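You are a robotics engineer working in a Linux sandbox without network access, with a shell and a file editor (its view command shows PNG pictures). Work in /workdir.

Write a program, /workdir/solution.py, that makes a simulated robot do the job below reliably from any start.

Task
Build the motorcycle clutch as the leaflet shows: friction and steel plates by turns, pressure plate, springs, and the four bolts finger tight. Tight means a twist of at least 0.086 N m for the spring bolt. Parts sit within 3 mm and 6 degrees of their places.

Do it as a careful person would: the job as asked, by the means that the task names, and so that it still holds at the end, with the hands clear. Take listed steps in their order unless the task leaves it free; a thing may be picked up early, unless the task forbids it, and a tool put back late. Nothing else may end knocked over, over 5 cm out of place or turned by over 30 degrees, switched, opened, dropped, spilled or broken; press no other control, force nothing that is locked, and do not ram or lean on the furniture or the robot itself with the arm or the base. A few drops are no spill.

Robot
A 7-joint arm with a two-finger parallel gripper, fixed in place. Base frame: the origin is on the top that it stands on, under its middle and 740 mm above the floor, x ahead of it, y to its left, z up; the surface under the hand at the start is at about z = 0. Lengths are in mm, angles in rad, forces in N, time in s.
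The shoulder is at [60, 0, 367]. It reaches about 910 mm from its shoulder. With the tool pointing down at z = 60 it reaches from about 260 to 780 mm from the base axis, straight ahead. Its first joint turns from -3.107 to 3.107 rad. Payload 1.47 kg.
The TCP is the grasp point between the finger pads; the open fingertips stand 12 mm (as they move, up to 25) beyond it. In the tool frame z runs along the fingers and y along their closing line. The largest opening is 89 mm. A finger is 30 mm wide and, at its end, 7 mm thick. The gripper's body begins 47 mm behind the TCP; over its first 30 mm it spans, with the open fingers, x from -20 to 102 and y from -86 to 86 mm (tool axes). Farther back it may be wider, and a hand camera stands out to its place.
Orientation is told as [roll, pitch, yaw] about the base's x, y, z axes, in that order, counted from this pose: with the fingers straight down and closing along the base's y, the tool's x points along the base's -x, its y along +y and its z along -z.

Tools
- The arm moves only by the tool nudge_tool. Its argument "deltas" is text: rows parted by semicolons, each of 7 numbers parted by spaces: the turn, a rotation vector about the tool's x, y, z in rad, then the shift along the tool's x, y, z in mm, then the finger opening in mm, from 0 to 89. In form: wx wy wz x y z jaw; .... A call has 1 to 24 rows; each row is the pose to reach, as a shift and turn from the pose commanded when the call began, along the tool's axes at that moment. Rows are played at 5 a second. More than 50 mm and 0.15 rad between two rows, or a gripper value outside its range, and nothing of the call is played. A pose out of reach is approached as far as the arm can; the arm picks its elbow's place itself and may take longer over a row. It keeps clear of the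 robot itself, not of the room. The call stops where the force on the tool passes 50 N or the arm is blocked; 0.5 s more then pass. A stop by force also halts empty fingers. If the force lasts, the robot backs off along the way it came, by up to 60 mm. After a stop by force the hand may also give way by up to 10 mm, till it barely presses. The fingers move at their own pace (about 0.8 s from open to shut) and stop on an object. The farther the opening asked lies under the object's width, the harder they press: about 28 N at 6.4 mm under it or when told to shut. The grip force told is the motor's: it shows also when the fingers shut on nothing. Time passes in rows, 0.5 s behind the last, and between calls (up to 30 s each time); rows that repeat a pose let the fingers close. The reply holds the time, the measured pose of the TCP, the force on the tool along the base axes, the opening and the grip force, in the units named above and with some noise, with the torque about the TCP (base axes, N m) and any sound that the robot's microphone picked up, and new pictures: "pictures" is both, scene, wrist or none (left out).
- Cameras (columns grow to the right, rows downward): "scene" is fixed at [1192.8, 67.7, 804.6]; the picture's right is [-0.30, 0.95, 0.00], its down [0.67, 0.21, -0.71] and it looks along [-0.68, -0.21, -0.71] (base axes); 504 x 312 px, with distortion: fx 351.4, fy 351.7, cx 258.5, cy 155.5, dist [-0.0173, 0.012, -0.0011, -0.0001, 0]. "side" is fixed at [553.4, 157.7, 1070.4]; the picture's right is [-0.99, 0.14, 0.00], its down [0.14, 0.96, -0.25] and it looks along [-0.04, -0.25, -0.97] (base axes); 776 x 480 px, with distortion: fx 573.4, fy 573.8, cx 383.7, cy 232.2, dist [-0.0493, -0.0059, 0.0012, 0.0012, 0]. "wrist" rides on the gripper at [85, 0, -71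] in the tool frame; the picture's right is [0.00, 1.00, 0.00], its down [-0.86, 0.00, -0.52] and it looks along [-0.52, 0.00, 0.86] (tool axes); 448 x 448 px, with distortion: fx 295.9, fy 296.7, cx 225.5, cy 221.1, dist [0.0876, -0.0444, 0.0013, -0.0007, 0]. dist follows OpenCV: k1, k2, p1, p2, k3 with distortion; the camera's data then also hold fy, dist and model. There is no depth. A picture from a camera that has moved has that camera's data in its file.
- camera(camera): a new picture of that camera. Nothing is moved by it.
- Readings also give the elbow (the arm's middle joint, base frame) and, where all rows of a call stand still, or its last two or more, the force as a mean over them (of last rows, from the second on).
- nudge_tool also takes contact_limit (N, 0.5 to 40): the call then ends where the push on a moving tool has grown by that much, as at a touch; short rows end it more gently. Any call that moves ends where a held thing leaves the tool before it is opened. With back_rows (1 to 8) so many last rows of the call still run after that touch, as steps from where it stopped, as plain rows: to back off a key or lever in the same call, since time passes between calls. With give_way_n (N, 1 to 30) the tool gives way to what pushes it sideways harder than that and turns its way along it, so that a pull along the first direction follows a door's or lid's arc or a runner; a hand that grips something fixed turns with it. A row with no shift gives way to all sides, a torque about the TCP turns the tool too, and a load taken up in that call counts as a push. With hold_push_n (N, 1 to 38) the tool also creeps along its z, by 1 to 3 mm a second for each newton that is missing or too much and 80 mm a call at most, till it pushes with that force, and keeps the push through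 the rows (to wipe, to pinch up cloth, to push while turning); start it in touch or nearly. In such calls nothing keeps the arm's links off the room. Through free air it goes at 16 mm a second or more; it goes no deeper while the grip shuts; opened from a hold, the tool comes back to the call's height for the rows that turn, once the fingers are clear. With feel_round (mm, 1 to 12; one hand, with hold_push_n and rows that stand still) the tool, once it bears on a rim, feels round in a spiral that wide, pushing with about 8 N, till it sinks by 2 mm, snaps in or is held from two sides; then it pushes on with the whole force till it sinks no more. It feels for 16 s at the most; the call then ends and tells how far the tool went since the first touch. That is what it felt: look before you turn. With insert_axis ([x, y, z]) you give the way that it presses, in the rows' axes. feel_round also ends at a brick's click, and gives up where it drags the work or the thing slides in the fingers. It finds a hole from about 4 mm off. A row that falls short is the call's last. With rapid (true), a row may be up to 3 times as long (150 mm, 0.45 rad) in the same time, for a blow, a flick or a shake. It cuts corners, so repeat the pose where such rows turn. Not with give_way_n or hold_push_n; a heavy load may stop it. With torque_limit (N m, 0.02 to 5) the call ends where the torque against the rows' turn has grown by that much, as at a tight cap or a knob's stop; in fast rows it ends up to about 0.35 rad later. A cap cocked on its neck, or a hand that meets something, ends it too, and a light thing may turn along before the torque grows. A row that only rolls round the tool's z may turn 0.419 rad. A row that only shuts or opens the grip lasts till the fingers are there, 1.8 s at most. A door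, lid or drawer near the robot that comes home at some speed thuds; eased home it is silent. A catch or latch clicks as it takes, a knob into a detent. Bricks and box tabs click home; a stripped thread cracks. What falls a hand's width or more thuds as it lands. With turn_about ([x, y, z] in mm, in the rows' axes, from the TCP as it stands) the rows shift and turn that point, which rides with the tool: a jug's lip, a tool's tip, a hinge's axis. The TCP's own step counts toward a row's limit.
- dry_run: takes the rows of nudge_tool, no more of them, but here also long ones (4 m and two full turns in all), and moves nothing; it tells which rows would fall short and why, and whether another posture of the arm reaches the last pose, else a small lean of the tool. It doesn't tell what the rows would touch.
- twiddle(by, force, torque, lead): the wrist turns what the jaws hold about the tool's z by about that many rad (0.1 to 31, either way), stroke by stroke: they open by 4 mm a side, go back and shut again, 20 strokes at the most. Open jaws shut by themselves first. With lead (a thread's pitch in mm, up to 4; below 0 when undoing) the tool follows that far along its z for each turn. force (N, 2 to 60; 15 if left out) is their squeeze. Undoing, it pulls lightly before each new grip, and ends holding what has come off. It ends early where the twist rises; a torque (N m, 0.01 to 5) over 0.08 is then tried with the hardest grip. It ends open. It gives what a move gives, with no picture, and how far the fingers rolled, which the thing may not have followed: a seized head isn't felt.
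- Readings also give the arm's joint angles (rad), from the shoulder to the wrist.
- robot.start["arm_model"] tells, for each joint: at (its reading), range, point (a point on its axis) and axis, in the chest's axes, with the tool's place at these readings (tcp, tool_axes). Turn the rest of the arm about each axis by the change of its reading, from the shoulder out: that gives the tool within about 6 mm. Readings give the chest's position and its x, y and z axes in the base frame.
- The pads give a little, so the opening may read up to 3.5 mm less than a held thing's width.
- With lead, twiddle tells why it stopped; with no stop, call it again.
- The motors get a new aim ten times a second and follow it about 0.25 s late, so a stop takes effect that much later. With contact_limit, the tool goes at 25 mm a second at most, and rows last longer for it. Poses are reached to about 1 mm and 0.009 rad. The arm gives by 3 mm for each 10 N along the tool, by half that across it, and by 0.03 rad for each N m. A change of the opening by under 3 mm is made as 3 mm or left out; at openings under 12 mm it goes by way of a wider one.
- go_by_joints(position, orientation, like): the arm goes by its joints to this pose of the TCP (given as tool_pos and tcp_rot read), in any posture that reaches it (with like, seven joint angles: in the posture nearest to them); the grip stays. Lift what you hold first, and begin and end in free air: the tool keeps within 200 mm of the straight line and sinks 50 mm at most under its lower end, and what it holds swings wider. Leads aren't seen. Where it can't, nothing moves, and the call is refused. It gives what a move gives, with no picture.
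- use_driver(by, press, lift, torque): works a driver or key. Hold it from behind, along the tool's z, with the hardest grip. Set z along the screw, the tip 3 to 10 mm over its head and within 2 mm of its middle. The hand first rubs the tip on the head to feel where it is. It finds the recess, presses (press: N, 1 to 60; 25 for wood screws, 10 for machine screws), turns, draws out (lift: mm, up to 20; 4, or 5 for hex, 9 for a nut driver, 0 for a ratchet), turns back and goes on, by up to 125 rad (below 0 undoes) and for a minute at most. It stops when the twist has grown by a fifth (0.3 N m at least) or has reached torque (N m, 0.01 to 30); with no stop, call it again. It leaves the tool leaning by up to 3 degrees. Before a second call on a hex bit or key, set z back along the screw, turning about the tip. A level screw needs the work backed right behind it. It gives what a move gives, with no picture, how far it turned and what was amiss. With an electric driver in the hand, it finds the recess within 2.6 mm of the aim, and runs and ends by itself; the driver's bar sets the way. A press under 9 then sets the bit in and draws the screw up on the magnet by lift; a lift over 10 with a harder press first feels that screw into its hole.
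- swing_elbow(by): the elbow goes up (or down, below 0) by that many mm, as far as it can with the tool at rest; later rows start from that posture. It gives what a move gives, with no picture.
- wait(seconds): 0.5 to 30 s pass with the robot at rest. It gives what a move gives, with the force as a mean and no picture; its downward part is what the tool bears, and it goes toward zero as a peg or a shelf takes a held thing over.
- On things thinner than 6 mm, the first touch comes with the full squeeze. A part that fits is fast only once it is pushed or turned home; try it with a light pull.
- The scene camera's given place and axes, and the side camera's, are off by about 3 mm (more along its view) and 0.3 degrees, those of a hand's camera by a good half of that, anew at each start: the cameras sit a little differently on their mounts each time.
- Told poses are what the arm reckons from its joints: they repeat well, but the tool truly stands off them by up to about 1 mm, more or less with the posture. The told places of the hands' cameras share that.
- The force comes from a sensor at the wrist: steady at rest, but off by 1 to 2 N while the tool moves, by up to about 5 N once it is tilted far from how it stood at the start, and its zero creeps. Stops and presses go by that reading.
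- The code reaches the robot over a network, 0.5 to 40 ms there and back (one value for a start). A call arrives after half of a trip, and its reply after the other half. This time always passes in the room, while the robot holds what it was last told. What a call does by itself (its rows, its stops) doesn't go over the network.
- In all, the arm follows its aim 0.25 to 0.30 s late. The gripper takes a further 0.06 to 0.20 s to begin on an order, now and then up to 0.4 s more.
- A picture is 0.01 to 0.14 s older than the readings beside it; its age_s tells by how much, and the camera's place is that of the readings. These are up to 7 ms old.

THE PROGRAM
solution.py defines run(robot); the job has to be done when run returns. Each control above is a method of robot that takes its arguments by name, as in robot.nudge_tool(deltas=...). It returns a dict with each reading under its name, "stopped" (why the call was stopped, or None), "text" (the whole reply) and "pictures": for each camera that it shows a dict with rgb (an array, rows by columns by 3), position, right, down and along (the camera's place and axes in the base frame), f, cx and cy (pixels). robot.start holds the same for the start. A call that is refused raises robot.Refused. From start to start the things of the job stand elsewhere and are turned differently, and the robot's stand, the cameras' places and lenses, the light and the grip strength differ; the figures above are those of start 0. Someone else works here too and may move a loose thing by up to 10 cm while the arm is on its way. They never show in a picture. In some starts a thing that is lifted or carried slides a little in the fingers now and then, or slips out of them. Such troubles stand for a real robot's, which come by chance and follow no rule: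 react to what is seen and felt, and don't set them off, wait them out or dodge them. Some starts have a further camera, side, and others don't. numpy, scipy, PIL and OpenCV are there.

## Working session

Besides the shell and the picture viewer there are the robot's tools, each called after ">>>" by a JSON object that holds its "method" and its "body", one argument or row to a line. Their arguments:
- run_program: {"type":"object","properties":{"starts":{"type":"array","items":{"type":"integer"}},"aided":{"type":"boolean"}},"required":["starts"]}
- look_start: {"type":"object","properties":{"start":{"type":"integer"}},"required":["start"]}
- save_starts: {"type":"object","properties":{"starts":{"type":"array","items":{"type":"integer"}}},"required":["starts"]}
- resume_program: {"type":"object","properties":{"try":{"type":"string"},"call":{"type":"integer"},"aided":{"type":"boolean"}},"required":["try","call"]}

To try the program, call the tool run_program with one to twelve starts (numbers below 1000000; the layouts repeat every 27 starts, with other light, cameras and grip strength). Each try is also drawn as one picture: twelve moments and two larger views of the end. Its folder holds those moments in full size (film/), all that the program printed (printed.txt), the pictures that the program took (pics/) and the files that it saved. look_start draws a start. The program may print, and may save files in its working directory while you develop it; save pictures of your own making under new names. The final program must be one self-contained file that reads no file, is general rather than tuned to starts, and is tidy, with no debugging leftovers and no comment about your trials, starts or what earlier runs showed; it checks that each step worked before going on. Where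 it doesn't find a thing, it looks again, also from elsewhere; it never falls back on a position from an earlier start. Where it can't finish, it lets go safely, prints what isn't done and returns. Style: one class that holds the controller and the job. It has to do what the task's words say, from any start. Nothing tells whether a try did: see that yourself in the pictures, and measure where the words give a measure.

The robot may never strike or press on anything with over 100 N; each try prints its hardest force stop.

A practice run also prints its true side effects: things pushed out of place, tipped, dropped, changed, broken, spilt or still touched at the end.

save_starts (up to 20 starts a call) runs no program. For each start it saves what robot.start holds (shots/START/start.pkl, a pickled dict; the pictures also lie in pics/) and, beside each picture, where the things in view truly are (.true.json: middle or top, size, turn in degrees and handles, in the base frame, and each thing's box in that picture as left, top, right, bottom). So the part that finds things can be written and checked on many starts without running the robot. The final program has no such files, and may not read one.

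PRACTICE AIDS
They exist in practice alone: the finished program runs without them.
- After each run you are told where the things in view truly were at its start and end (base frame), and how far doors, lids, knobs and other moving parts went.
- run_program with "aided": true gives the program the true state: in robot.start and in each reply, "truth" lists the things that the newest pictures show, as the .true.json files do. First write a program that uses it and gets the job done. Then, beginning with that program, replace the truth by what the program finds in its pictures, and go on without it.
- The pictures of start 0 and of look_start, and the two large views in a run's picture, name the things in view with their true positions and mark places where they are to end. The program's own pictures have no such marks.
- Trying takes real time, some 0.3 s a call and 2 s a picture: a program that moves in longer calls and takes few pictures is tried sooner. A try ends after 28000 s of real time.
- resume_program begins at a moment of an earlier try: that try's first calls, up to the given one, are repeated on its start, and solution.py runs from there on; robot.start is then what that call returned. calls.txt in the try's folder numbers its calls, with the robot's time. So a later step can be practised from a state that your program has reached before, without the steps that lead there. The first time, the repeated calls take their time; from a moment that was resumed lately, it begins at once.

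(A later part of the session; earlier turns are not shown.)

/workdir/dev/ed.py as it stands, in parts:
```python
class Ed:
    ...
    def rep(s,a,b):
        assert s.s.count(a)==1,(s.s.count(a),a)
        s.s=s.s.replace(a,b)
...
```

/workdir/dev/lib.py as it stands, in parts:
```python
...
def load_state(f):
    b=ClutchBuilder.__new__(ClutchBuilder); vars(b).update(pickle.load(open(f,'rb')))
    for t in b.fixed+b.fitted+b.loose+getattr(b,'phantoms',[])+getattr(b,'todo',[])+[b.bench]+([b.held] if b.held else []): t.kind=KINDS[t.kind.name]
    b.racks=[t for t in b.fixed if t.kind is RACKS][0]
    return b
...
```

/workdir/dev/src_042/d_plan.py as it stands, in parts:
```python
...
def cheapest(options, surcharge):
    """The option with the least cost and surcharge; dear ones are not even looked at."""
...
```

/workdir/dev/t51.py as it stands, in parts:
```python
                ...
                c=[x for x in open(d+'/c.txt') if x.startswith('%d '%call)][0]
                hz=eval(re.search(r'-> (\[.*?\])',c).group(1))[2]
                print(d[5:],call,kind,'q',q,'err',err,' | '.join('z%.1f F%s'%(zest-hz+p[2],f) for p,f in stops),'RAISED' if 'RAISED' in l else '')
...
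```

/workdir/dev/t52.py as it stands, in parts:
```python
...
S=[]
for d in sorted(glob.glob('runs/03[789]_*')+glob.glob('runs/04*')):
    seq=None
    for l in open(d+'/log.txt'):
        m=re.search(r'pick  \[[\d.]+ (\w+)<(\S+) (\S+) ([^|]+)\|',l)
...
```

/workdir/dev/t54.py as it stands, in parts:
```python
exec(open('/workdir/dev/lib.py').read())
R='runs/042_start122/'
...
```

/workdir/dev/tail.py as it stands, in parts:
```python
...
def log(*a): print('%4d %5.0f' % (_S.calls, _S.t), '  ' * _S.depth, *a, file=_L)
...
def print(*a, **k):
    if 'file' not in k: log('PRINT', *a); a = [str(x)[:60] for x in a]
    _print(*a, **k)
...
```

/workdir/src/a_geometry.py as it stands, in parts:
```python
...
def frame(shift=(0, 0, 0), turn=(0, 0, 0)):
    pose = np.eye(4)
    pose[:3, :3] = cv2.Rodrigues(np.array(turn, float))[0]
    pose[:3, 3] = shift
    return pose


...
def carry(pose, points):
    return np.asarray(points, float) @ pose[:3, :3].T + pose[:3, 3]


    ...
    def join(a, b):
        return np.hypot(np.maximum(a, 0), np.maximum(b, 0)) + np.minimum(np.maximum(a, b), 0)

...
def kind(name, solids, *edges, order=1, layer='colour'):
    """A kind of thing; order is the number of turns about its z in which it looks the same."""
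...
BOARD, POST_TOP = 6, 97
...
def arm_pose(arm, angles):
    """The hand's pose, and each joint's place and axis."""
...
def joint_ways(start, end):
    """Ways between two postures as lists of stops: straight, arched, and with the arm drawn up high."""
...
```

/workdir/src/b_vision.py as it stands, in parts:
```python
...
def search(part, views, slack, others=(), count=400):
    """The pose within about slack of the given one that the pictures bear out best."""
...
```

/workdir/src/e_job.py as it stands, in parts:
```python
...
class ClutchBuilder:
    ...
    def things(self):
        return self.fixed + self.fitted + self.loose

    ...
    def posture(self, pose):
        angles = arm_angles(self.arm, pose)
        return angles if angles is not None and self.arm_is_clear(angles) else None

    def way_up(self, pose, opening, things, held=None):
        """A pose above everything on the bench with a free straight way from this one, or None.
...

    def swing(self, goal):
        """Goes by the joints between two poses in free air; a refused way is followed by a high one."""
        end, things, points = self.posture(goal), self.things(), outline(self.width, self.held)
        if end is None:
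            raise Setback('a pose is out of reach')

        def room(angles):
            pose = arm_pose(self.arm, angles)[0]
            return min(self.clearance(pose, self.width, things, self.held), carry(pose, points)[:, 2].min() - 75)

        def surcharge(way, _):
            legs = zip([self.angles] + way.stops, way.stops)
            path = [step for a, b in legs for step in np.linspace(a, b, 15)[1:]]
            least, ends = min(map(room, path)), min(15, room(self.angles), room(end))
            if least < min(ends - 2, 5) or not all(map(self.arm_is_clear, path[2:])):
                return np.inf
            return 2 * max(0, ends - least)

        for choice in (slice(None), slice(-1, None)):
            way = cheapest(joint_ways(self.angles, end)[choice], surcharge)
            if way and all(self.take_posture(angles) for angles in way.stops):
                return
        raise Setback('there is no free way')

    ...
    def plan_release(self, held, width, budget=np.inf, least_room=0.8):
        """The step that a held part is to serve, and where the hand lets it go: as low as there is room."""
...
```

>>> {"method": "run_program", "body": {
  "starts": [122,131,132,133,134,135,136,137,138,139,140,141],
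  "aided": true
}}

```text
start 122: the program ran to its end; ended at 1769 s after 830 calls; force stops 0; side effects: none; picture: runs/043_start122/film.png
truly, at the start (base frame, mm): friction plate middle [695.0, 257.0, 18.0], turned 180.0 degrees; steel plate middle [330.0, 237.0, 17.0], turned 179.0 degrees; friction plate middle [700.0, 96.0, 18.0], turned -177.0 degrees; steel plate middle [325.0, 97.0, 17.0], turned 180.0 degrees; friction plate middle [850.0, 257.0, 18.0], turned 180.0 degrees; steel plate middle [170.0, 257.0, 17.0], turned 180.0 degrees; friction plate middle [850.0, 97.0, 18.0], turned 180.0 degrees; pressure plate middle [188.0, 115.0, 18.0], turned 174.0 degrees; clutch spring middle [592.0, 221.0, 11.0], turned -126.0 degrees; clutch spring middle [475.0, 200.0, 11.0], turned -51.0 degrees; clutch spring middle [522.0, 254.0, 17.0], turned -174.0 degrees; clutch spring middle [431.0, 241.0, 17.0], turned -85.0 degrees; spring bolt middle [612.0, 356.0, 11.0], turned 169.0 degrees; spring bolt middle [528.0, 351.0, 11.0], turned -89.0 degrees; spring bolt middle [485.0, 309.0, 14.0], turned 180.0 degrees; spring bolt middle [484.0, 348.0, 11.0], turned 124.0 degrees
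truly, at the end (base frame, mm): friction plate middle [510.0, 117.0, 51.0], turned 90.0 degrees; steel plate middle [510.0, 117.0, 53.0], turned 179.0 degrees; friction plate middle [510.0, 118.0, 55.0], turned 90.0 degrees; steel plate middle [511.0, 117.0, 58.0], turned 90.0 degrees; friction plate middle [510.0, 116.0, 65.0], turned 135.0 degrees; steel plate middle [510.0, 116.0, 62.0], turned 91.0 degrees; friction plate middle [509.0, 116.0, 60.0], turned 90.0 degrees; pressure plate middle [510.0, 117.0, 78.0], turned 178.0 degrees; clutch spring middle [528.0, 136.0, 86.0], turned -123.0 degrees; clutch spring middle [491.0, 136.0, 86.0], turned -139.0 degrees; clutch spring middle [490.0, 98.0, 86.0], turned -178.0 degrees; clutch spring middle [530.0, 98.0, 86.0], turned -130.0 degrees; spring bolt middle [529.0, 136.0, 97.0], turned 177.0 degrees; spring bolt middle [529.0, 98.0, 97.0], turned -61.0 degrees; spring bolt middle [491.0, 98.0, 97.0], turned -91.0 degrees; spring bolt middle [491.0, 136.0, 97.0], turned 95.0 degrees
Setback: the friction plate slipped out of the fingers.
Setback: the spring slipped out of the fingers.
Setback: the spring is not in its seat.
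Setback: the spring has to be taken anew.
The clutch is built.
fitted 16 real 1784

start 131: the program ran to its end; ended at 1496 s after 711 calls; force stops 0; side effects: none; picture: runs/043_start131/film.png
truly, at the start (base frame, mm): friction plate middle [695.0, 257.0, 18.0], turned 180.0 degrees; steel plate middle [310.0, 264.0, 17.0], turned -179.0 degrees; friction plate middle [695.0, 97.0, 18.0], turned 180.0 degrees; steel plate middle [325.0, 97.0, 17.0], turned 180.0 degrees; friction plate middle [850.0, 257.0, 18.0], turned 180.0 degrees; steel plate middle [173.0, 240.0, 17.0], turned 178.0 degrees; friction plate middle [850.0, 97.0, 18.0], turned 180.0 degrees; pressure plate middle [193.0, 90.0, 18.0], turned -177.0 degrees; clutch spring middle [603.0, 247.0, 17.0], turned -138.0 degrees; clutch spring middle [540.0, 240.0, 17.0], turned 116.0 degrees; clutch spring middle [464.0, 201.0, 11.0], turned -72.0 degrees; clutch spring middle [449.0, 260.0, 17.0], turned -171.0 degrees; spring bolt middle [585.0, 309.0, 14.0], turned 180.0 degrees; spring bolt middle [572.0, 354.0, 11.0], turned -42.0 degrees; spring bolt middle [454.0, 347.0, 11.0], turned 131.0 degrees; spring bolt middle [412.0, 350.0, 9.0], turned -82.0 degrees
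truly, at the end (base frame, mm): friction plate middle [510.0, 116.0, 51.0], turned 90.0 degrees; steel plate middle [509.0, 117.0, 53.0], turned 91.0 degrees; friction plate middle [510.0, 116.0, 55.0], turned 90.0 degrees; steel plate middle [510.0, 116.0, 58.0], turned 91.0 degrees; friction plate middle [510.0, 116.0, 65.0], turned 90.0 degrees; steel plate middle [511.0, 117.0, 62.0], turned 180.0 degrees; friction plate middle [510.0, 118.0, 60.0], turned 90.0 degrees; pressure plate middle [510.0, 117.0, 78.0], turned 180.0 degrees; clutch spring middle [529.0, 136.0, 86.0], turned -107.0 degrees; clutch spring middle [491.0, 136.0, 86.0], turned 97.0 degrees; clutch spring middle [530.0, 98.0, 86.0], turned -172.0 degrees; clutch spring middle [491.0, 97.0, 86.0], turned -163.0 degrees; spring bolt middle [491.0, 98.0, 97.0], turned -147.0 degrees; spring bolt middle [529.0, 98.0, 97.0], turned -60.0 degrees; spring bolt middle [529.0, 136.0, 97.0], turned 47.0 degrees; spring bolt middle [491.0, 136.0, 97.0], turned 1.0 degrees
The clutch is built.
fitted 16 real 1527

start 132: the program ran to its end; ended at 1626 s after 585 calls; force stops 0; side effects: cl plate5 on the floor; picture: runs/043_start132/film.png
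truly, at the start (base frame, mm): friction plate middle [709.0, -204.0, 18.0], turned 135.0 degrees; steel plate middle [447.0, 58.0, 17.0], turned 135.0 degrees; friction plate middle [595.0, -317.0, 18.0], turned 135.0 degrees; steel plate middle [334.0, -55.0, 17.0], turned 135.0 degrees; friction plate middle [818.0, -313.0, 18.0], turned 135.0 degrees; steel plate middle [354.0, 160.0, 17.0], turned 138.0 degrees; friction plate middle [705.0, -426.0, 18.0], turned 135.0 degrees; pressure plate middle [237.0, 46.0, 18.0], turned 129.0 degrees; clutch spring middle [582.0, -129.0, 11.0], turned -115.0 degrees; clutch spring middle [535.0, -100.0, 11.0], turned -60.0 degrees; clutch spring middle [514.0, -69.0, 11.0], turned 120.0 degrees; clutch spring middle [503.0, -11.0, 17.0], turned -71.0 degrees; spring bolt middle [668.0, -89.0, 14.0], turned 135.0 degrees; spring bolt middle [651.0, -18.0, 11.0], turned 146.0 degrees; spring bolt middle [626.0, 14.0, 11.0], turned 86.0 degrees; spring bolt middle [532.0, 102.0, 11.0], turned -19.0 degrees
truly, at the end (base frame, mm): friction plate middle [478.0, -172.0, 51.0], turned 45.0 degrees; steel plate middle [479.0, -172.0, 53.0], turned 45.0 degrees; friction plate middle [478.0, -172.0, 55.0], turned 45.0 degrees; steel plate middle [479.0, -172.0, 58.0], turned 45.0 degrees; friction plate middle [818.0, -313.0, 18.0], turned 135.0 degrees; steel plate middle [-3770.0, 6401.0, -739.0], turned -151.0 degrees; friction plate middle [479.0, -171.0, 60.0], turned 46.0 degrees; pressure plate middle [237.0, 46.0, 18.0], turned 129.0 degrees; clutch spring middle [582.0, -129.0, 11.0], turned -115.0 degrees; clutch spring middle [535.0, -100.0, 11.0], turned -60.0 degrees; clutch spring middle [514.0, -69.0,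 11.0], turned 120.0 degrees; clutch spring middle [503.0, -11.0, 17.0], turned -71.0 degrees; spring bolt middle [668.0, -89.0, 14.0], turned 135.0 degrees; spring bolt middle [651.0, -18.0, 11.0], turned 146.0 degrees; spring bolt middle [626.0, 14.0, 11.0], turned 86.0 degrees; spring bolt middle [532.0, 102.0, 11.0], turned -19.0 degrees
Setback: the steel plate slipped out of the fingers.
Setback: no steel plate is to be seen.
Setback: no steel plate is to be seen.
Setback: no steel plate is to be seen.
Not fitted: steel plate, friction plate, pressure plate, spring, spring,
fitted 5 real 1688

start 133: the program ran to its end; ended at 1573 s after 758 calls; force stops 0; side effects: none; picture: runs/043_start133/film.png
truly, at the start (base frame, mm): friction plate middle [695.0, 157.0, 18.0], turned 180.0 degrees; steel plate middle [325.0, 157.0, 17.0], turned 180.0 degrees; friction plate middle [695.0, -3.0, 18.0], turned 180.0 degrees; steel plate middle [327.0, 3.0, 17.0], turned 179.0 degrees; friction plate middle [850.0, 157.0, 18.0], turned 180.0 degrees; steel plate middle [175.0, 158.0, 17.0], turned 176.0 degrees; friction plate middle [850.0, -3.0, 18.0], turned 180.0 degrees; pressure plate middle [185.0, 16.0, 18.0], turned 172.0 degrees; clutch spring middle [607.0, 125.0, 11.0], turned -56.0 degrees; clutch spring middle [525.0, 104.0, 11.0], turned -16.0 degrees; clutch spring middle [550.0, 149.0, 17.0], turned 177.0 degrees; clutch spring middle [448.0, 104.0, 11.0], turned 55.0 degrees; spring bolt middle [585.0, 209.0, 14.0], turned 180.0 degrees; spring bolt middle [535.0, 247.0, 11.0], turned -139.0 degrees; spring bolt middle [443.0, 239.0, 11.0], turned 45.0 degrees; spring bolt middle [397.0, 254.0, 11.0], turned -119.0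 degrees
truly, at the end (base frame, mm): friction plate middle [510.0, 17.0, 51.0], turned 90.0 degrees; steel plate middle [510.0, 17.0, 53.0], turned 89.0 degrees; friction plate middle [510.0, 17.0, 55.0], turned -90.0 degrees; steel plate middle [510.0, 16.0, 58.0], turned 180.0 degrees; friction plate middle [511.0, 17.0, 65.0], turned 90.0 degrees; steel plate middle [510.0, 16.0, 62.0], turned 90.0 degrees; friction plate middle [511.0, 16.0, 60.0], turned -90.0 degrees; pressure plate middle [510.0, 17.0, 78.0], turned -179.0 degrees; clutch spring middle [529.0, -3.0, 86.0], turned -73.0 degrees; clutch spring middle [529.0, 36.0, 86.0], turned -76.0 degrees; clutch spring middle [491.0, 36.0, 86.0], turned -166.0 degrees; clutch spring middle [492.0, -2.0, 86.0], turned 72.0 degrees; spring bolt middle [529.0, -2.0, 97.0], turned -162.0 degrees; spring bolt middle [529.0, 36.0, 97.0], turned -137.0 degrees; spring bolt middle [491.0, -2.0, 97.0], turned 117.0 degrees; spring bolt middle [491.0, 36.0, 97.0], turned -88.0 degrees
Setback: the pressure plate slipped out of the fingers.
The clutch is built.
fitted 16 real 1579

start 134: the program ran to its end; ended at 1536 s after 736 calls; force stops 0; side effects: none; picture: runs/043_start134/film.png
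truly, at the start (base frame, mm): friction plate middle [682.0, 257.0, 18.0], turned -177.0 degrees; steel plate middle [319.0, 254.0, 17.0], turned -175.0 degrees; friction plate middle [695.0, 97.0, 18.0], turned 180.0 degrees; steel plate middle [315.0, 103.0, 17.0], turned -179.0 degrees; friction plate middle [850.0, 257.0, 18.0], turned 180.0 degrees; steel plate middle [170.0, 257.0, 17.0], turned 180.0 degrees; friction plate middle [850.0, 97.0, 18.0], turned 180.0 degrees; pressure plate middle [176.0, 111.0, 18.0], turned 173.0 degrees; clutch spring middle [585.0, 261.0, 17.0], turned 180.0 degrees; clutch spring middle [545.0, 213.0, 8.0], turned -173.0 degrees; clutch spring middle [476.0, 275.0, 17.0], turned -158.0 degrees; clutch spring middle [435.0, 244.0, 17.0], turned 31.0 degrees; spring bolt middle [585.0, 309.0, 14.0], turned 180.0 degrees; spring bolt middle [535.0, 309.0, 14.0], turned 180.0 degrees; spring bolt middle [512.0, 357.0, 11.0], turned 67.0 degrees; spring bolt middle [403.0, 326.0, 11.0], turned -8.0 degrees
truly, at the end (base frame, mm): friction plate middle [510.0, 117.0, 51.0], turned 90.0 degrees; steel plate middle [511.0, 117.0, 53.0], turned 89.0 degrees; friction plate middle [510.0, 116.0, 55.0], turned 90.0 degrees; steel plate middle [510.0, 117.0, 58.0], turned 90.0 degrees; friction plate middle [510.0, 116.0, 65.0], turned 90.0 degrees; steel plate middle [510.0, 116.0, 62.0], turned 90.0 degrees; friction plate middle [510.0, 117.0, 60.0], turned 90.0 degrees; pressure plate middle [510.0, 117.0, 78.0], turned -180.0 degrees; clutch spring middle [529.0, 136.0, 86.0], turned 177.0 degrees; clutch spring middle [491.0, 97.0, 86.0], turned 51.0 degrees; clutch spring middle [530.0, 98.0, 86.0], turned -168.0 degrees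; clutch spring middle [491.0, 136.0, 86.0], turned -29.0 degrees; spring bolt middle [491.0, 98.0, 97.0], turned -93.0 degrees; spring bolt middle [529.0, 98.0, 97.0], turned -153.0 degrees; spring bolt middle [491.0, 136.0, 97.0], turned 75.0 degrees; spring bolt middle [529.0, 136.0, 97.0], turned -15.0 degrees
The clutch is built.
fitted 16 real 1558

start 135: the program ran to its end; ended at 1605 s after 754 calls; force stops 0; side effects: none; picture: runs/043_start135/film.png
truly, at the start (base frame, mm): friction plate middle [709.0, -204.0, 18.0], turned 135.0 degrees; steel plate middle [432.0, 67.0, 17.0], turned 133.0 degrees; friction plate middle [595.0, -317.0, 18.0], turned 135.0 degrees; steel plate middle [324.0, -55.0, 17.0], turned 134.0 degrees; friction plate middle [818.0, -313.0, 18.0], turned 135.0 degrees; steel plate middle [338.0, 164.0, 17.0], turned 139.0 degrees; friction plate middle [705.0, -426.0, 18.0], turned 135.0 degrees; pressure plate middle [231.0, 50.0, 18.0], turned 141.0 degrees; clutch spring middle [618.0, -111.0, 17.0], turned -125.0 degrees; clutch spring middle [573.0, -119.0, 11.0], turned 70.0 degrees; clutch spring middle [517.0, -75.0, 8.0], turned 135.0 degrees; clutch spring middle [575.0, -45.0, 17.0], turned -104.0 degrees; spring bolt middle [668.0, -89.0, 14.0], turned 135.0 degrees; spring bolt middle [632.0, -54.0, 14.0], turned 135.0 degrees; spring bolt middle [649.0, -7.0, 11.0], turned 27.0 degrees; spring bolt middle [578.0, 43.0, 11.0], turned -160.0 degrees
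truly, at the end (base frame, mm): friction plate middle [479.0, -173.0, 51.0], turned -135.0 degrees; steel plate middle [478.0, -172.0, 53.0], turned 45.0 degrees; friction plate middle [479.0, -172.0, 55.0], turned 45.0 degrees; steel plate middle [478.0, -172.0, 58.0], turned 45.0 degrees; friction plate middle [478.0, -172.0, 65.0], turned 45.0 degrees; steel plate middle [479.0, -171.0, 62.0], turned 44.0 degrees; friction plate middle [479.0, -172.0, 60.0], turned 45.0 degrees; pressure plate middle [479.0, -172.0, 78.0], turned 45.0 degrees; clutch spring middle [506.0, -172.0, 86.0], turned -115.0 degrees; clutch spring middle [479.0, -145.0, 86.0], turned 67.0 degrees; clutch spring middle [452.0, -172.0, 86.0], turned -1.0 degrees; clutch spring middle [479.0, -199.0, 86.0], turned -135.0 degrees; spring bolt middle [479.0, -199.0, 97.0], turned 141.0 degrees; spring bolt middle [452.0, -172.0, 97.0], turned -157.0 degrees; spring bolt middle [479.0, -145.0, 97.0], turned 58.0 degrees; spring bolt middle [506.0, -172.0, 97.0], turned -158.0 degrees
Setback: the friction plate slipped out of the fingers.
Setback: the friction plate slipped out of the fingers.
The clutch is built.
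fitted 16 real 1654

start 136: the program ran to its end; ended at 1493 s after 714 calls; force stops 0; side effects: none; picture: runs/043_start136/film.png
truly, at the start (base frame, mm): friction plate middle [246.0, -256.0, 18.0], turned -45.0 degrees; steel plate middle [508.0, -517.0, 17.0], turned -45.0 degrees; friction plate middle [359.0, -143.0, 18.0], turned -45.0 degrees; steel plate middle [610.0, -423.0, 17.0], turned -45.0 degrees; friction plate middle [137.0, -146.0, 18.0], turned -45.0 degrees; steel plate middle [611.0, -623.0, 17.0], turned -47.0 degrees; friction plate middle [250.0, -33.0, 18.0], turned -45.0 degrees; pressure plate middle [707.0, -524.0, 18.0], turned -38.0 degrees; clutch spring middle [370.0, -304.0, 11.0], turned 145.0 degrees; clutch spring middle [332.0, -347.0, 17.0], turned -61.0 degrees; clutch spring middle [469.0, -408.0, 11.0], turned -74.0 degrees; clutch spring middle [401.0, -445.0, 17.0], turned 82.0 degrees; spring bolt middle [287.0, -370.0, 14.0], turned -45.0 degrees; spring bolt middle [285.0, -426.0, 9.0], turned -133.0 degrees; spring bolt middle [328.0, -474.0, 11.0], turned -97.0 degrees; spring bolt middle [390.0, -515.0, 11.0], turned 161.0 degrees
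truly, at the end (base frame, mm): friction plate middle [476.0, -287.0, 51.0], turned 45.0 degrees; steel plate middle [476.0, -288.0, 53.0], turned 46.0 degrees; friction plate middle [475.0, -288.0, 55.0], turned -135.0 degrees; steel plate middle [476.0, -287.0, 58.0], turned -44.0 degrees; friction plate middle [476.0, -288.0, 65.0], turned 45.0 degrees; steel plate middle [475.0, -288.0, 62.0], turned 45.0 degrees; friction plate middle [475.0, -288.0, 60.0], turned -135.0 degrees; pressure plate middle [476.0, -287.0, 78.0], turned -45.0 degrees; clutch spring middle [449.0, -288.0, 86.0], turned 148.0 degrees; clutch spring middle [476.0, -315.0, 86.0], turned -31.0 degrees; clutch spring middle [475.0, -261.0, 86.0], turned -64.0 degrees; clutch spring middle [503.0, -287.0, 86.0], turned 113.0 degrees; spring bolt middle [503.0, -288.0, 97.0], turned 53.0 degrees; spring bolt middle [476.0, -261.0, 97.0], turned 160.0 degrees; spring bolt middle [449.0, -288.0, 97.0], turned -31.0 degrees; spring bolt middle [476.0, -315.0, 97.0], turned -117.0 degrees
The clutch is built.
fitted 16 real 1450

start 137: the program ran to its end; ended at 1534 s after 712 calls; force stops 0; side effects: none; picture: runs/043_start137/film.png
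truly, at the start (base frame, mm): friction plate middle [709.0, -204.0, 18.0], turned 135.0 degrees; steel plate middle [447.0, 67.0, 17.0], turned 137.0 degrees; friction plate middle [595.0, -317.0, 18.0], turned 135.0 degrees; steel plate middle [329.0, -44.0, 17.0], turned 133.0 degrees; friction plate middle [818.0, -313.0, 18.0], turned 135.0 degrees; steel plate middle [337.0, 168.0, 17.0], turned 135.0 degrees; friction plate middle [705.0, -426.0, 18.0], turned 135.0 degrees; pressure plate middle [233.0, 64.0, 18.0], turned 139.0 degrees; clutch spring middle [581.0, -149.0, 11.0], turned -159.0 degrees; clutch spring middle [607.0, -99.0, 17.0], turned 121.0 degrees; clutch spring middle [566.0, -111.0, 11.0], turned -35.0 degrees; clutch spring middle [512.0, -4.0, 17.0], turned -103.0 degrees; spring bolt middle [697.0, -74.0, 11.0], turned 16.0 degrees; spring bolt middle [651.0, -21.0, 11.0], turned 89.0 degrees; spring bolt middle [581.0, -42.0, 17.0], turned -2.0 degrees; spring bolt middle [589.0, 47.0, 11.0], turned -61.0 degrees
truly, at the end (base frame, mm): friction plate middle [478.0, -172.0, 51.0], turned 45.0 degrees; steel plate middle [479.0, -172.0, 53.0], turned 44.0 degrees; friction plate middle [478.0, -172.0, 55.0], turned 45.0 degrees; steel plate middle [479.0, -172.0, 58.0], turned 45.0 degrees; friction plate middle [479.0, -172.0, 65.0], turned 45.0 degrees; steel plate middle [479.0, -172.0, 62.0], turned 45.0 degrees; friction plate middle [479.0, -172.0, 60.0], turned 45.0 degrees; pressure plate middle [479.0, -172.0, 78.0], turned 45.0 degrees; clutch spring middle [478.0, -145.0, 86.0], turned -157.0 degrees; clutch spring middle [451.0, -172.0, 86.0], turned 117.0 degrees; clutch spring middle [479.0, -199.0, 86.0],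 turned -67.0 degrees; clutch spring middle [506.0, -172.0, 86.0], turned -87.0 degrees; spring bolt middle [506.0, -172.0, 97.0], turned -71.0 degrees; spring bolt middle [479.0, -199.0, 97.0], turned 93.0 degrees; spring bolt middle [452.0, -172.0, 97.0], turned 91.0 degrees; spring bolt middle [479.0, -145.0, 97.0], turned -72.0 degrees
The clutch is built.
fitted 16 real 1573

start 138: the program ran to its end; ended at 1523 s after 696 calls; force stops 0; side effects: none; picture: runs/043_start138/film.png
truly, at the start (base frame, mm): friction plate middle [695.0, 157.0, 18.0], turned 180.0 degrees; steel plate middle [313.0, 158.0, 17.0], turned -176.0 degrees; friction plate middle [695.0, -3.0, 18.0], turned 180.0 degrees; steel plate middle [325.0, -3.0, 17.0], turned 180.0 degrees; friction plate middle [850.0, 157.0, 18.0], turned 180.0 degrees; steel plate middle [170.0, 157.0, 17.0], turned 180.0 degrees; friction plate middle [850.0, -3.0, 18.0], turned 180.0 degrees; pressure plate middle [189.0, -8.0, 18.0], turned -174.0 degrees; clutch spring middle [563.0, 154.0, 17.0], turned -59.0 degrees; clutch spring middle [491.0, 145.0, 17.0], turned -93.0 degrees; clutch spring middle [432.0, 123.0, 11.0], turned 49.0 degrees; clutch spring middle [426.0, 67.0, 8.0], turned -92.0 degrees; spring bolt middle [573.0, 257.0, 11.0], turned 99.0 degrees; spring bolt middle [612.0, 249.0, 11.0], turned 59.0 degrees; spring bolt middle [485.0, 209.0, 14.0], turned 180.0 degrees; spring bolt middle [445.0, 251.0, 11.0], turned 50.0 degrees
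truly, at the end (base frame, mm): friction plate middle [510.0, 18.0, 51.0], turned 90.0 degrees; steel plate middle [510.0, 17.0, 53.0], turned 91.0 degrees; friction plate middle [509.0, 17.0, 55.0], turned -90.0 degrees; steel plate middle [510.0, 17.0, 58.0], turned 89.0 degrees; friction plate middle [510.0, 17.0, 65.0], turned 90.0 degrees; steel plate middle [510.0, 17.0, 62.0], turned 89.0 degrees; friction plate middle [510.0, 17.0, 60.0], turned -91.0 degrees; pressure plate middle [510.0, 17.0, 78.0], turned 179.0 degrees; clutch spring middle [492.0, 36.0, 86.0], turned -73.0 degrees; clutch spring middle [529.0, 35.0, 86.0], turned -79.0 degrees; clutch spring middle [530.0, -2.0, 86.0], turned 36.0 degrees; clutch spring middle [492.0, -2.0, 86.0], turned 12.0 degrees; spring bolt middle [491.0, 36.0, 97.0], turned 153.0 degrees; spring bolt middle [529.0, 36.0, 97.0], turned 1.0 degrees; spring bolt middle [529.0, -2.0, 97.0], turned -148.0 degrees; spring bolt middle [491.0, -2.0, 97.0], turned 66.0 degrees
The clutch is built.
fitted 16 real 1532

start 139: the program ran to its end; ended at 1741 s after 806 calls; force stops 0; side effects: none; picture: runs/043_start139/film.png
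truly, at the start (base frame, mm): friction plate middle [695.0, 257.0, 18.0], turned 180.0 degrees; steel plate middle [319.0, 265.0, 17.0], turned 179.0 degrees; friction plate middle [695.0, 97.0, 18.0], turned 180.0 degrees; steel plate middle [325.0, 97.0, 17.0], turned 180.0 degrees; friction plate middle [850.0, 257.0, 18.0], turned 180.0 degrees; steel plate middle [167.0, 258.0, 17.0], turned 179.0 degrees; friction plate middle [850.0, 97.0, 18.0], turned 180.0 degrees; pressure plate middle [193.0, 123.0, 18.0], turned 175.0 degrees; clutch spring middle [589.0, 208.0, 8.0], turned -22.0 degrees; clutch spring middle [513.0, 213.0, 8.0], turned -14.0 degrees; clutch spring middle [478.0, 200.0, 11.0], turned -89.0 degrees; clutch spring middle [424.0, 226.0, 8.0], turned -90.0 degrees; spring bolt middle [589.0, 287.0, 17.0], turned 79.0 degrees; spring bolt middle [599.0, 347.0, 11.0], turned 1.0 degrees; spring bolt middle [477.0, 351.0, 9.0], turned -92.0 degrees; spring bolt middle [420.0, 340.0, 11.0], turned -180.0 degrees
truly, at the end (base frame, mm): friction plate middle [510.0, 118.0, 51.0], turned 90.0 degrees; steel plate middle [510.0, 117.0, 53.0], turned 90.0 degrees; friction plate middle [510.0, 117.0, 55.0], turned 90.0 degrees; steel plate middle [511.0, 116.0, 58.0], turned 90.0 degrees; friction plate middle [510.0, 117.0, 65.0], turned 90.0 degrees; steel plate middle [510.0, 116.0, 62.0], turned 90.0 degrees; friction plate middle [510.0, 117.0, 60.0], turned 90.0 degrees; pressure plate middle [510.0, 117.0, 78.0], turned -180.0 degrees; clutch spring middle [530.0, 98.0, 86.0], turned 146.0 degrees; clutch spring middle [491.0, 97.0, 86.0], turned -113.0 degrees; clutch spring middle [529.0, 136.0, 86.0], turned -173.0 degrees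; clutch spring middle [491.0, 135.0, 86.0], turned 59.0 degrees; spring bolt middle [491.0, 98.0, 97.0], turned 50.0 degrees; spring bolt middle [529.0, 98.0, 97.0], turned -64.0 degrees; spring bolt middle [491.0, 136.0, 97.0], turned -32.0 degrees; spring bolt middle [529.0, 136.0, 97.0], turned 166.0 degrees
Setback: the steel plate slipped out of the fingers.
Setback: the friction plate slipped out of the fingers.
Setback: the pressure plate has moved.
The clutch is built.
fitted 16 real 1791

start 140: the program ran to its end; ended at 1632 s after 778 calls; force stops 0; side effects: none; picture: runs/043_start140/film.png
truly, at the start (base frame, mm): friction plate middle [673.0, -239.0, 18.0], turned 135.0 degrees; steel plate middle [412.0, 23.0, 17.0], turned 135.0 degrees; friction plate middle [562.0, -351.0, 18.0], turned 135.0 degrees; steel plate middle [298.0, -91.0, 17.0], turned 135.0 degrees; friction plate middle [783.0, -349.0, 18.0], turned 135.0 degrees; steel plate middle [321.0, 123.0, 17.0], turned 136.0 degrees; friction plate middle [670.0, -462.0, 18.0], turned 135.0 degrees; pressure plate middle [202.0, 22.0, 18.0], turned 131.0 degrees; clutch spring middle [557.0, -177.0, 8.0], turned -47.0 degrees; clutch spring middle [550.0, -125.0, 17.0], turned 133.0 degrees; clutch spring middle [484.0, -72.0, 17.0], turned -68.0 degrees; clutch spring middle [504.0, -140.0, 11.0], turned -57.0 degrees; spring bolt middle [668.0, -93.0, 11.0], turned 112.0 degrees; spring bolt middle [597.0, -89.0, 14.0], turned 135.0 degrees; spring bolt middle [561.0, -54.0, 14.0], turned 135.0 degrees; spring bolt middle [557.0, -9.0, 11.0], turned -142.0 degrees
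truly, at the end (base frame, mm): friction plate middle [444.0, -207.0, 55.0], turned 45.0 degrees; steel plate middle [443.0, -208.0, 53.0], turned -91.0 degrees; friction plate middle [443.0, -207.0, 51.0], turned 45.0 degrees; steel plate middle [444.0, -207.0, 58.0], turned 45.0 degrees; friction plate middle [443.0, -207.0, 65.0], turned 45.0 degrees; steel plate middle [444.0, -208.0, 62.0], turned 46.0 degrees; friction plate middle [443.0, -206.0, 60.0], turned 45.0 degrees; pressure plate middle [443.0, -207.0, 78.0], turned 46.0 degrees; clutch spring middle [444.0, -234.0, 86.0], turned -154.0 degrees; clutch spring middle [417.0, -207.0, 86.0], turned 113.0 degrees; clutch spring middle [471.0, -207.0, 86.0], turned -46.0 degrees; clutch spring middle [444.0, -180.0, 86.0], turned -136.0 degrees; spring bolt middle [443.0, -180.0, 97.0], turned 112.0 degrees; spring bolt middle [443.0, -234.0, 97.0], turned 174.0 degrees; spring bolt middle [416.0, -207.0, 97.0], turned -146.0 degrees; spring bolt middle [470.0, -207.0, 97.0], turned -174.0 degrees
Setback: the steel plate slipped out of the fingers.
Setback: the steel plate is not in its seat.
Setback: the spring has moved.
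The clutch is built.
fitted 16 real 1672

start 141: the program ran to its end; ended at 1536 s after 730 calls; force stops 0; side effects: none; picture: runs/043_start141/film.png
truly, at the start (base frame, mm): friction plate middle [695.0, 257.0, 18.0], turned 180.0 degrees; steel plate middle [316.0, 258.0, 17.0], turned -177.0 degrees; friction plate middle [695.0, 97.0, 18.0], turned 180.0 degrees; steel plate middle [325.0, 97.0, 17.0], turned 180.0 degrees; friction plate middle [850.0, 257.0, 18.0], turned 180.0 degrees; steel plate middle [170.0, 257.0, 17.0], turned 180.0 degrees; friction plate middle [850.0, 97.0, 18.0], turned 180.0 degrees; pressure plate middle [181.0, 115.0, 18.0], turned 168.0 degrees; clutch spring middle [588.0, 198.0, 11.0], turned -14.0 degrees; clutch spring middle [523.0, 250.0, 17.0], turned 179.0 degrees; clutch spring middle [434.0, 213.0, 11.0], turned 173.0 degrees; clutch spring middle [422.0, 169.0, 11.0], turned -76.0 degrees; spring bolt middle [592.0, 278.0, 17.0], turned -91.0 degrees; spring bolt middle [535.0, 309.0, 14.0], turned 180.0 degrees; spring bolt middle [463.0, 345.0, 11.0], turned -52.0 degrees; spring bolt middle [435.0, 309.0, 14.0], turned 180.0 degrees
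truly, at the end (base frame, mm): friction plate middle [510.0, 118.0, 51.0], turned 90.0 degrees; steel plate middle [511.0, 116.0, 53.0], turned 90.0 degrees; friction plate middle [510.0, 117.0, 55.0], turned 89.0 degrees; steel plate middle [510.0, 117.0, 58.0], turned 89.0 degrees; friction plate middle [511.0, 117.0, 65.0], turned 90.0 degrees; steel plate middle [511.0, 117.0, 62.0], turned 90.0 degrees; friction plate middle [510.0, 117.0, 60.0], turned 90.0 degrees; pressure plate middle [510.0, 117.0, 78.0], turned -179.0 degrees; clutch spring middle [529.0, 136.0, 86.0], turned -21.0 degrees; clutch spring middle [491.0, 98.0, 86.0], turned 156.0 degrees; clutch spring middle [530.0, 98.0, 86.0], turned -174.0 degrees; clutch spring middle [491.0, 136.0, 86.0], turned -58.0 degrees; spring bolt middle [491.0, 136.0, 97.0], turned -34.0 degrees; spring bolt middle [491.0, 98.0, 97.0], turned -121.0 degrees; spring bolt middle [529.0, 136.0, 97.0], turned -75.0 degrees; spring bolt middle [529.0, 98.0, 97.0], turned -156.0 degrees
The clutch is built.
fitted 16 real 1580
```

```bash
cd /workdir; cp -r src dev/src_043; dev/lg 043_start132 220 | grep -n -B8 -A4 "slipped" | head -40; grep -n "left the tool" runs/043_start132/c.txt | cut -c1-300
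```

```text
56- 199   276  ===== steel plate 5
57- 201   279  inspect ste<354.3 159.8 18.5|y3 t0.1>q0.61  
58- 201   279  plan_grasp {cost=0.19 least=0.50 depth=4.00 width=17 opening=23 pose=<319.0 191.9 39.5|y-132 t0.1> touch=False total=3.71}  
59- 214   298  pick  [17.30 ste<-0.5 47.7 21.8|y-135 t0.3>q0.00 [ 0.6  0.3  0.   2.7 -0.   0.1 -0.2]] 
60- 215   298    measure_held ste<353.9 160.1 33.6|y3 t0.9>q0.51 [ste<-0.1 47.8 21.5|y-135 t0.9>q0.51 17.30 v53 true-est [ 0.1 -0.1 -0.6] tilt 0] 
61- 215   298    plan_release {cost=0.73 step=step seat=<0.0 0.0 62.5|y-225 t0.0> pose=<512.7 -138.6 83.6|y-225 t0.9> rise=26.50 total=6.94}  
62- 217   301    * go_by_joints the held thing left the tool; the commanded pose is now the  [451.3, 67.4, 165.9] F [1.4, -7.5, 0.4] w 0.0 
63- 217   301    POSTURE [-0.3, 0.28, -0.0, 2.21, -0.0, 0.66, 0.49] [0.328, 0.063, -0.154, 2.492, 0.021, 0.602, 0.119]
64: 217   301  place RAISED Setback('the steel plate slipped out of the fingers')
65: 217   301  PRINT Setback: the steel plate slipped out of the fingers.
66- 217   301  ===== steel plate 5
67- 218   304  * nudge_tool  [451.0, 69.2, 165.9] F [-0.1, 0.0, 0.4] w 8.0 {'heard': 'thud, thud'}
68- 280   517  search_for  [] (95s)
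69- 341   734  search_for  [] (98s)
217:217 <genexpr> swing go_by_joints  {'position': [512.7180537397595, -138.57594371292566, 160.38526067333785]} -> [451.3, 67.4, 165.9] [0.0, -0.016, -3.105] F [1.4, -7.5, 0.4] w 0.0 the held thing left the tool; the commanded pose is now the measured one
```

View /workdir/runs/043_start132/film.png

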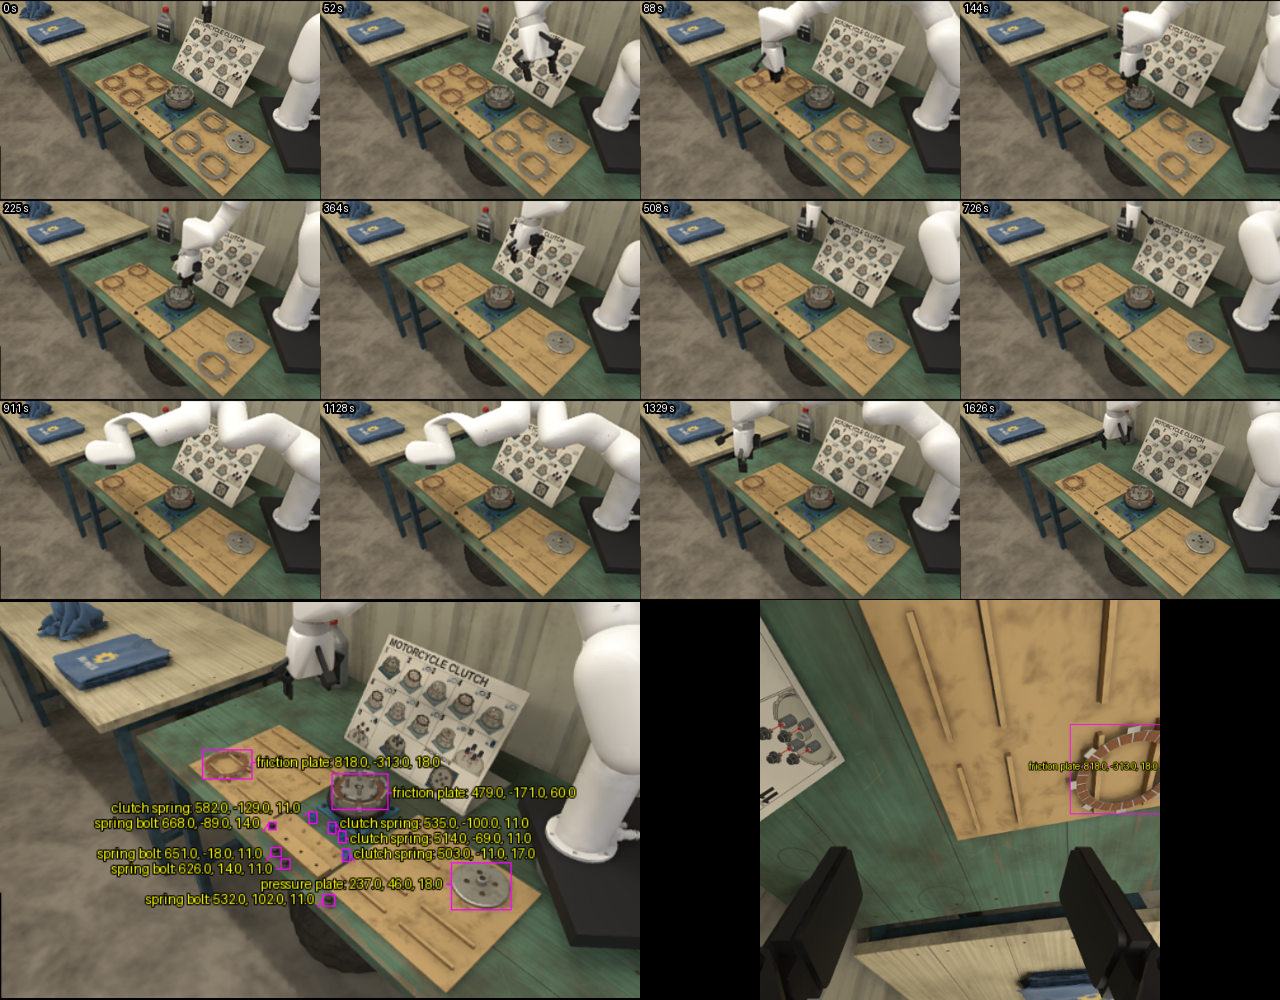

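```bash
cd /workdir; cat > dev/t55.py <<'E'
exec(open('/workdir/dev/lib.py').read())
import re
for d in sorted(glob.glob('runs/03[789]_*')+glob.glob('runs/04*')):
    L=open(d+'/log.txt').read().split('\n'); C={int(l.split()[0]):l for l in open(d+'/c.txt')}
    m=re.search(r'ben<(\S+) (\S+) \S+\|y(\S+) ','\n'.join(L))
    if not m: continue
    B=frame([float(m.group(1)),float(m.group(2)),0],Z*np.radians(float(m.group(3))))
    built='clutch is built' in '\n'.join(L)
    for i,l in enumerate(L):
        m=re.search(r'PRINT Setback: the (.*) slipped',l)
        if not m: continue
        n=int(l.split()[0]); c=C[n]; p=np.array(eval(re.search(r'-> (\[.*?\])',c).group(1)))
        k=max(j for j in range(i) if ' pick ' in L[j] or 'plan_grasp' in L[j]); n0=int(L[k].split()[0])
        nxt=[x for x in L[i:] if ' inspect ' in x and m.group(1)[:3]+'<' in x][:1]
        q=nxt and re.search(r'<(\S+) (\S+) ([^|]+)\|y\S+ t([\d.]+)',nxt[0])
        print(d[5:].replace('start',''),m.group(1)[:3],'+%d'%(n-n0),c.split()[3][:5],carry(inv(B),p).round().astype(int),'->',q and (carry(inv(B),np.array(q.groups()[:3],float)).round().astype(int).tolist(),q.group(4)),'' if built else 'FAILED')
E
python3 dev/t55.py > /tmp/o; wc -l /tmp/o; sort -k2,2 -k4,4 /tmp/o
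```

```text
56 /tmp/o
040_75 bol +3 go_by [-34  57 175] -> ([-37, 109, 9], '56.3') 
037_55 bol +2 nudge [-25 156 156] -> ([-53, 160, 17], '3.2') FAILED
041_119 bol +2 nudge [142 143 174] -> ([137, 154, 15], '71.9') 
041_92 bol +2 nudge [-26 128 143] -> ([-51, 166, 16], '69.3') 
042_125 bol +2 nudge [-26  99 174] -> ([-65, 229, 12], '0.6') 
042_127 bol +25 nudge [-20 -21 138] -> ([26, 190, 13], '1.3') 
039_77 fri +3 go_by [ -1  51 161] -> ([-4, -3, 75], '0.1') FAILED
039_77 fri +3 go_by [ 86  16 162] -> ([131, -24, 14], '10.2') FAILED
041_92 fri +3 go_by [  2  55 161] -> ([54, 56, 51], '50.3') 
042_122 fri +3 go_by [ 70 -43 168] -> ([338, -22, 20], '0.4') FAILED
042_86 fri +3 go_by [ 52 -44 167] -> ([192, 78, 15], '6.5') 
043_122 fri +3 go_by [149 111 168] -> ([102, 117, 15], '5.2') 
038_60 fri +1 nudge [284 -19  54] -> ([337, -21, 19], '0.5') 
038_63 fri +2 nudge [237 -22 159] -> ([193, -23, 18], '0.5') 
038_63 fri +2 nudge [285 137 147] -> ([347, 137, 18], '0.5') 
038_65 fri +2 nudge [235 -22 156] -> ([201, 1, 19], '0.3') 
038_69 fri +4 nudge [  1  67 170] -> ([340, -22, 19], '0.6') FAILED
038_69 fri +8 nudge [  1  51 106] -> ([340, 138, 18], '0.8') FAILED
039_75 fri +2 nudge [133 140 161] -> ([180, 141, 18], '0.2') FAILED
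039_77 fri +1 nudge [236 -21  55] -> ([188, -20, 19], '0.4') FAILED
039_83 fri +4 nudge [  0  53 142] -> ([3, 7, 74], '3.1') 
040_109 fri +0 nudge [287 -22  55] -> ([340, -23, 20], '0.1') 
040_109 fri +2 nudge [132 139 160] -> ([177, 124, 19], '0.2') 
040_77 fri +2 nudge [281 139 164] -> ([253, 139, 19], '0.5') 
040_86 fri +2 nudge [132 -18 160] -> ([184, -18, 19], '0.5') FAILED
042_121 fri +2 nudge [279 140 163] -> ([239, 139, 19], '0.4') 
042_122 fri +0 nudge [280 139  52] -> ([340, 138, 19], '0.8') FAILED
042_122 fri +2 nudge [130 138 157] -> ([178, 137, 19], '0.1') FAILED
042_123 fri +1 nudge [282 140  51] -> ([341, 140, 18], '0.8') 
042_123 fri +2 nudge [283 139 153] -> ([338, 127, 20], '0.6') 
042_123 fri +2 nudge [297  86 164] -> ([277, 69, 19], '0.3') 
043_135 fri +0 nudge [134 139  57] -> ([187, 140, 19], '0.2') 
043_135 fri +0 nudge [239 -22  56] -> ([186, -22, 19], '0.7') 
043_139 fri +0 nudge [235 -21  54] -> ([183, -22, 19], '0.5') 
039_77 pre +3 go_by [ -2   4 175] -> ([1, 14, 102], '14.4') FAILED
039_76 pre +0 nudge [  3   1 141] -> ([-3, 0, 94], '3.6') FAILED
042_86 pre +2 nudge [-333   -3  176] -> ([-336, -23, 16], '0.4') 
043_133 pre +2 nudge [-261   19  149] -> ([-305, 8, 16], '0.3') 
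039_73 spr +3 go_by [  2  56 173] -> ([-9, 163, 21], '56.1') 
043_122 spr +3 go_by [-21 -21 171] -> ([35, -11, 85], '86.1') 
037_55 spr +2 nudge [-78  91 122] -> ([-56, 86, 9], '88.1') FAILED
038_63 spr +1 nudge [78 91 53] -> ([61, 134, 17], '1.7') 
038_64 spr +2 nudge [ 80  99 147] -> ([81, 93, 9], '86.2') 
038_65 spr +2 nudge [-54 100 165] -> ([28, 108, 12], '2.1') 
042_125 spr +2 nudge [-49 137 172] -> ([-44, 193, 23], '89.6') 
042_126 spr +2 nudge [-53 133 172] -> ([-2, 85, 10], '88.4') 
038_66 ste +3 go_by [-26  68 162] -> ([-37, 40, 60], '42.4') 
039_77 ste +3 go_by [ -4  48 161] -> ([-187, -22, 18], '0.1') FAILED
042_126 ste +3 go_by [-15 -34 162] -> ([-75, 33, 48], '43.8') 
043_132 ste +3 go_by [-187  151  166] -> [] FAILED
043_139 ste +3 go_by [ -2 -49 160] -> ([-187, -22, 18], '0.3') 
043_140 ste +3 go_by [-43  80 164] -> ([-121, 135, 18], '1.7') 
037_57 ste +2 nudge [-244  185  140] -> ([-316, 169, 13], '6.0') 
039_76 ste +2 nudge [-146  140  161] -> ([-225, 143, 14], '6.5') FAILED
040_109 ste +2 nudge [-280  139  163] -> ([-217, 130, 17], '8.8') 
042_125 ste +2 nudge [-139  -21  160] -> ([-213, -26, 19], '0.2') 
```

```bash
cd /workdir; cat > /tmp/e.py <<'E'
exec(open('/workdir/dev/ed.py').read())
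with Ed('src/e_job.py') as e:
    e.rep("""        for choice in (slice(None), slice(-1, None)):
            way = cheapest(joint_ways(self.angles, end)[choice], surcharge)
""","""        for choice in (slice(None), slice(-1, None)):
            way = cheapest((self.inner_ways(end) + joint_ways(self.angles, end))[choice], surcharge)
""")
    e.rep('''    def swing(self, goal):
''','''    def inner_ways(self, end):
        """A way to a posture that keeps the held part from swinging out towards the bench's edge, if needed."""
        if not self.held:
            return []
        front = self.bench.pose[:3, 1]
        poses = [arm_pose(self.arm, angles)[0] for angles in np.linspace(self.angles, end, 3)]
        first, middle, last = ((pose @ self.held.pose)[:3, 3] @ front for pose in poses)
        bulge = middle - (first + last) / 2
        stop = self.posture(frame(-front * bulge) @ poses[1]) if bulge > 15 else None
        return [] if stop is None else [Record(cost=-5, stops=[stop, end])]

    def swing(self, goal):
''')
E
python3 /tmp/e.py; dev/mk; cat > dev/t56.py <<'E'
exec(open('/workdir/dev/lib.py').read())
import re
# how often and how far carries would be pulled in
for d in ['043_start132','043_start136','043_start131','043_start140']:
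    R='runs/'+d+'/'; C={int(l.split()[0]):l for l in open(R+'c.txt')}
    out=[]
    for f in sorted(glob.glob(R+'state*.pkl'),key=lambda f:int(re.search(r'state(\d+)',f).group(1))):
        n=int(re.search(r'state(\d+)',f).group(1))
        if n==0: continue
        b=load_state(f)
        if not b.held: continue
        plan=b.plan_release(b.held,b.width)
        if not plan: continue
        b.hand=b.way_up(b.hand,b.width,b.things(),b.held); b.angles=b.posture(b.hand)
        goal=b.way_up(frame(Z*(POST_TOP+24-plan.seat[2,3]))@plan.pose,b.width,b.things(),b.held); end=b.posture(goal)
        w=b.inner_ways(end)
        def vs(stops):
            path=[s for a,c in zip([b.angles]+stops,stops) for s in np.linspace(a,c,9)]
            return [int(carry(inv(b.bench.pose),(arm_pose(b.arm,s)[0]@b.held.pose)[:3,3])[1]) for s in path]
        out.append('%s %d->%s'%(b.held.kind.name[:3],max(vs([end])),max(vs(w[0].stops)) if w else '-')+(' j7 %s'%np.round([b.angles[6],w[0].stops[0][6],end[6]],1) if w else ''))
    print(d,' | '.join(out))
E
python3 dev/t56.py
```

```text
043_start132 fri 140->- | ste 139->- | fri 11->2 j7 [-1.3 -0.6  0.3] | ste 8->0 j7 [-1.1 -0.4  0.3] | fri 9->1 j7 [-1.4 -0.4  0.5] | ste 147->145 j7 [-0.2  0.1  0.5]
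043_start136 fri 139->139 j7 [1.4 0.9 0.3] | ste 140->- | fri 0->- | ste 1->- | fri 0->- | ste 142->- | fri 159->159 j7 [1.3 0.9 0.3] | pre 5->- | spr 90->- | spr 165->- | spr 86->- | spr 143->- | bol 138->138 j7 [-2.6 -1.6 -0.8] | bol 99->- | bol 142->- | bol 126->-
043_start131 fri 139->- | ste 146->146 j7 [-0.7 -0.2  0.3] | fri 6->- | ste 7->0 j7 [-1.3 -0.6  0.2] | fri 3->- | ste 201->201 j7 [1.2 0.7 0.4] | fri 139->- | pre 36->19 j7 [-0.1 -0.2 -0.3] | spr 143->- | spr 84->- | spr 123->- | spr 129->- | bol 138->- | bol 98->- | bol 142->- | bol 134->-
043_start140 fri 7->- | ste 140->- | ste 135->- | fri 140->- | ste 7->0 j7 [-1.2 -0.6  0.2] | fri 10->2 j7 [-1.4 -0.6  0.4] | ste 150->147 j7 [-0.2 -0.   0.4] | fri 141->- | pre 59->12 j7 [-0.2 -0.1  0.2] | spr 101->101 j7 [-1.4 -0.4  0.6] | spr 147->- | spr 91->- | spr 141->- | bol 98->- | bol 99->- | bol 144->- | bol 125->-
```

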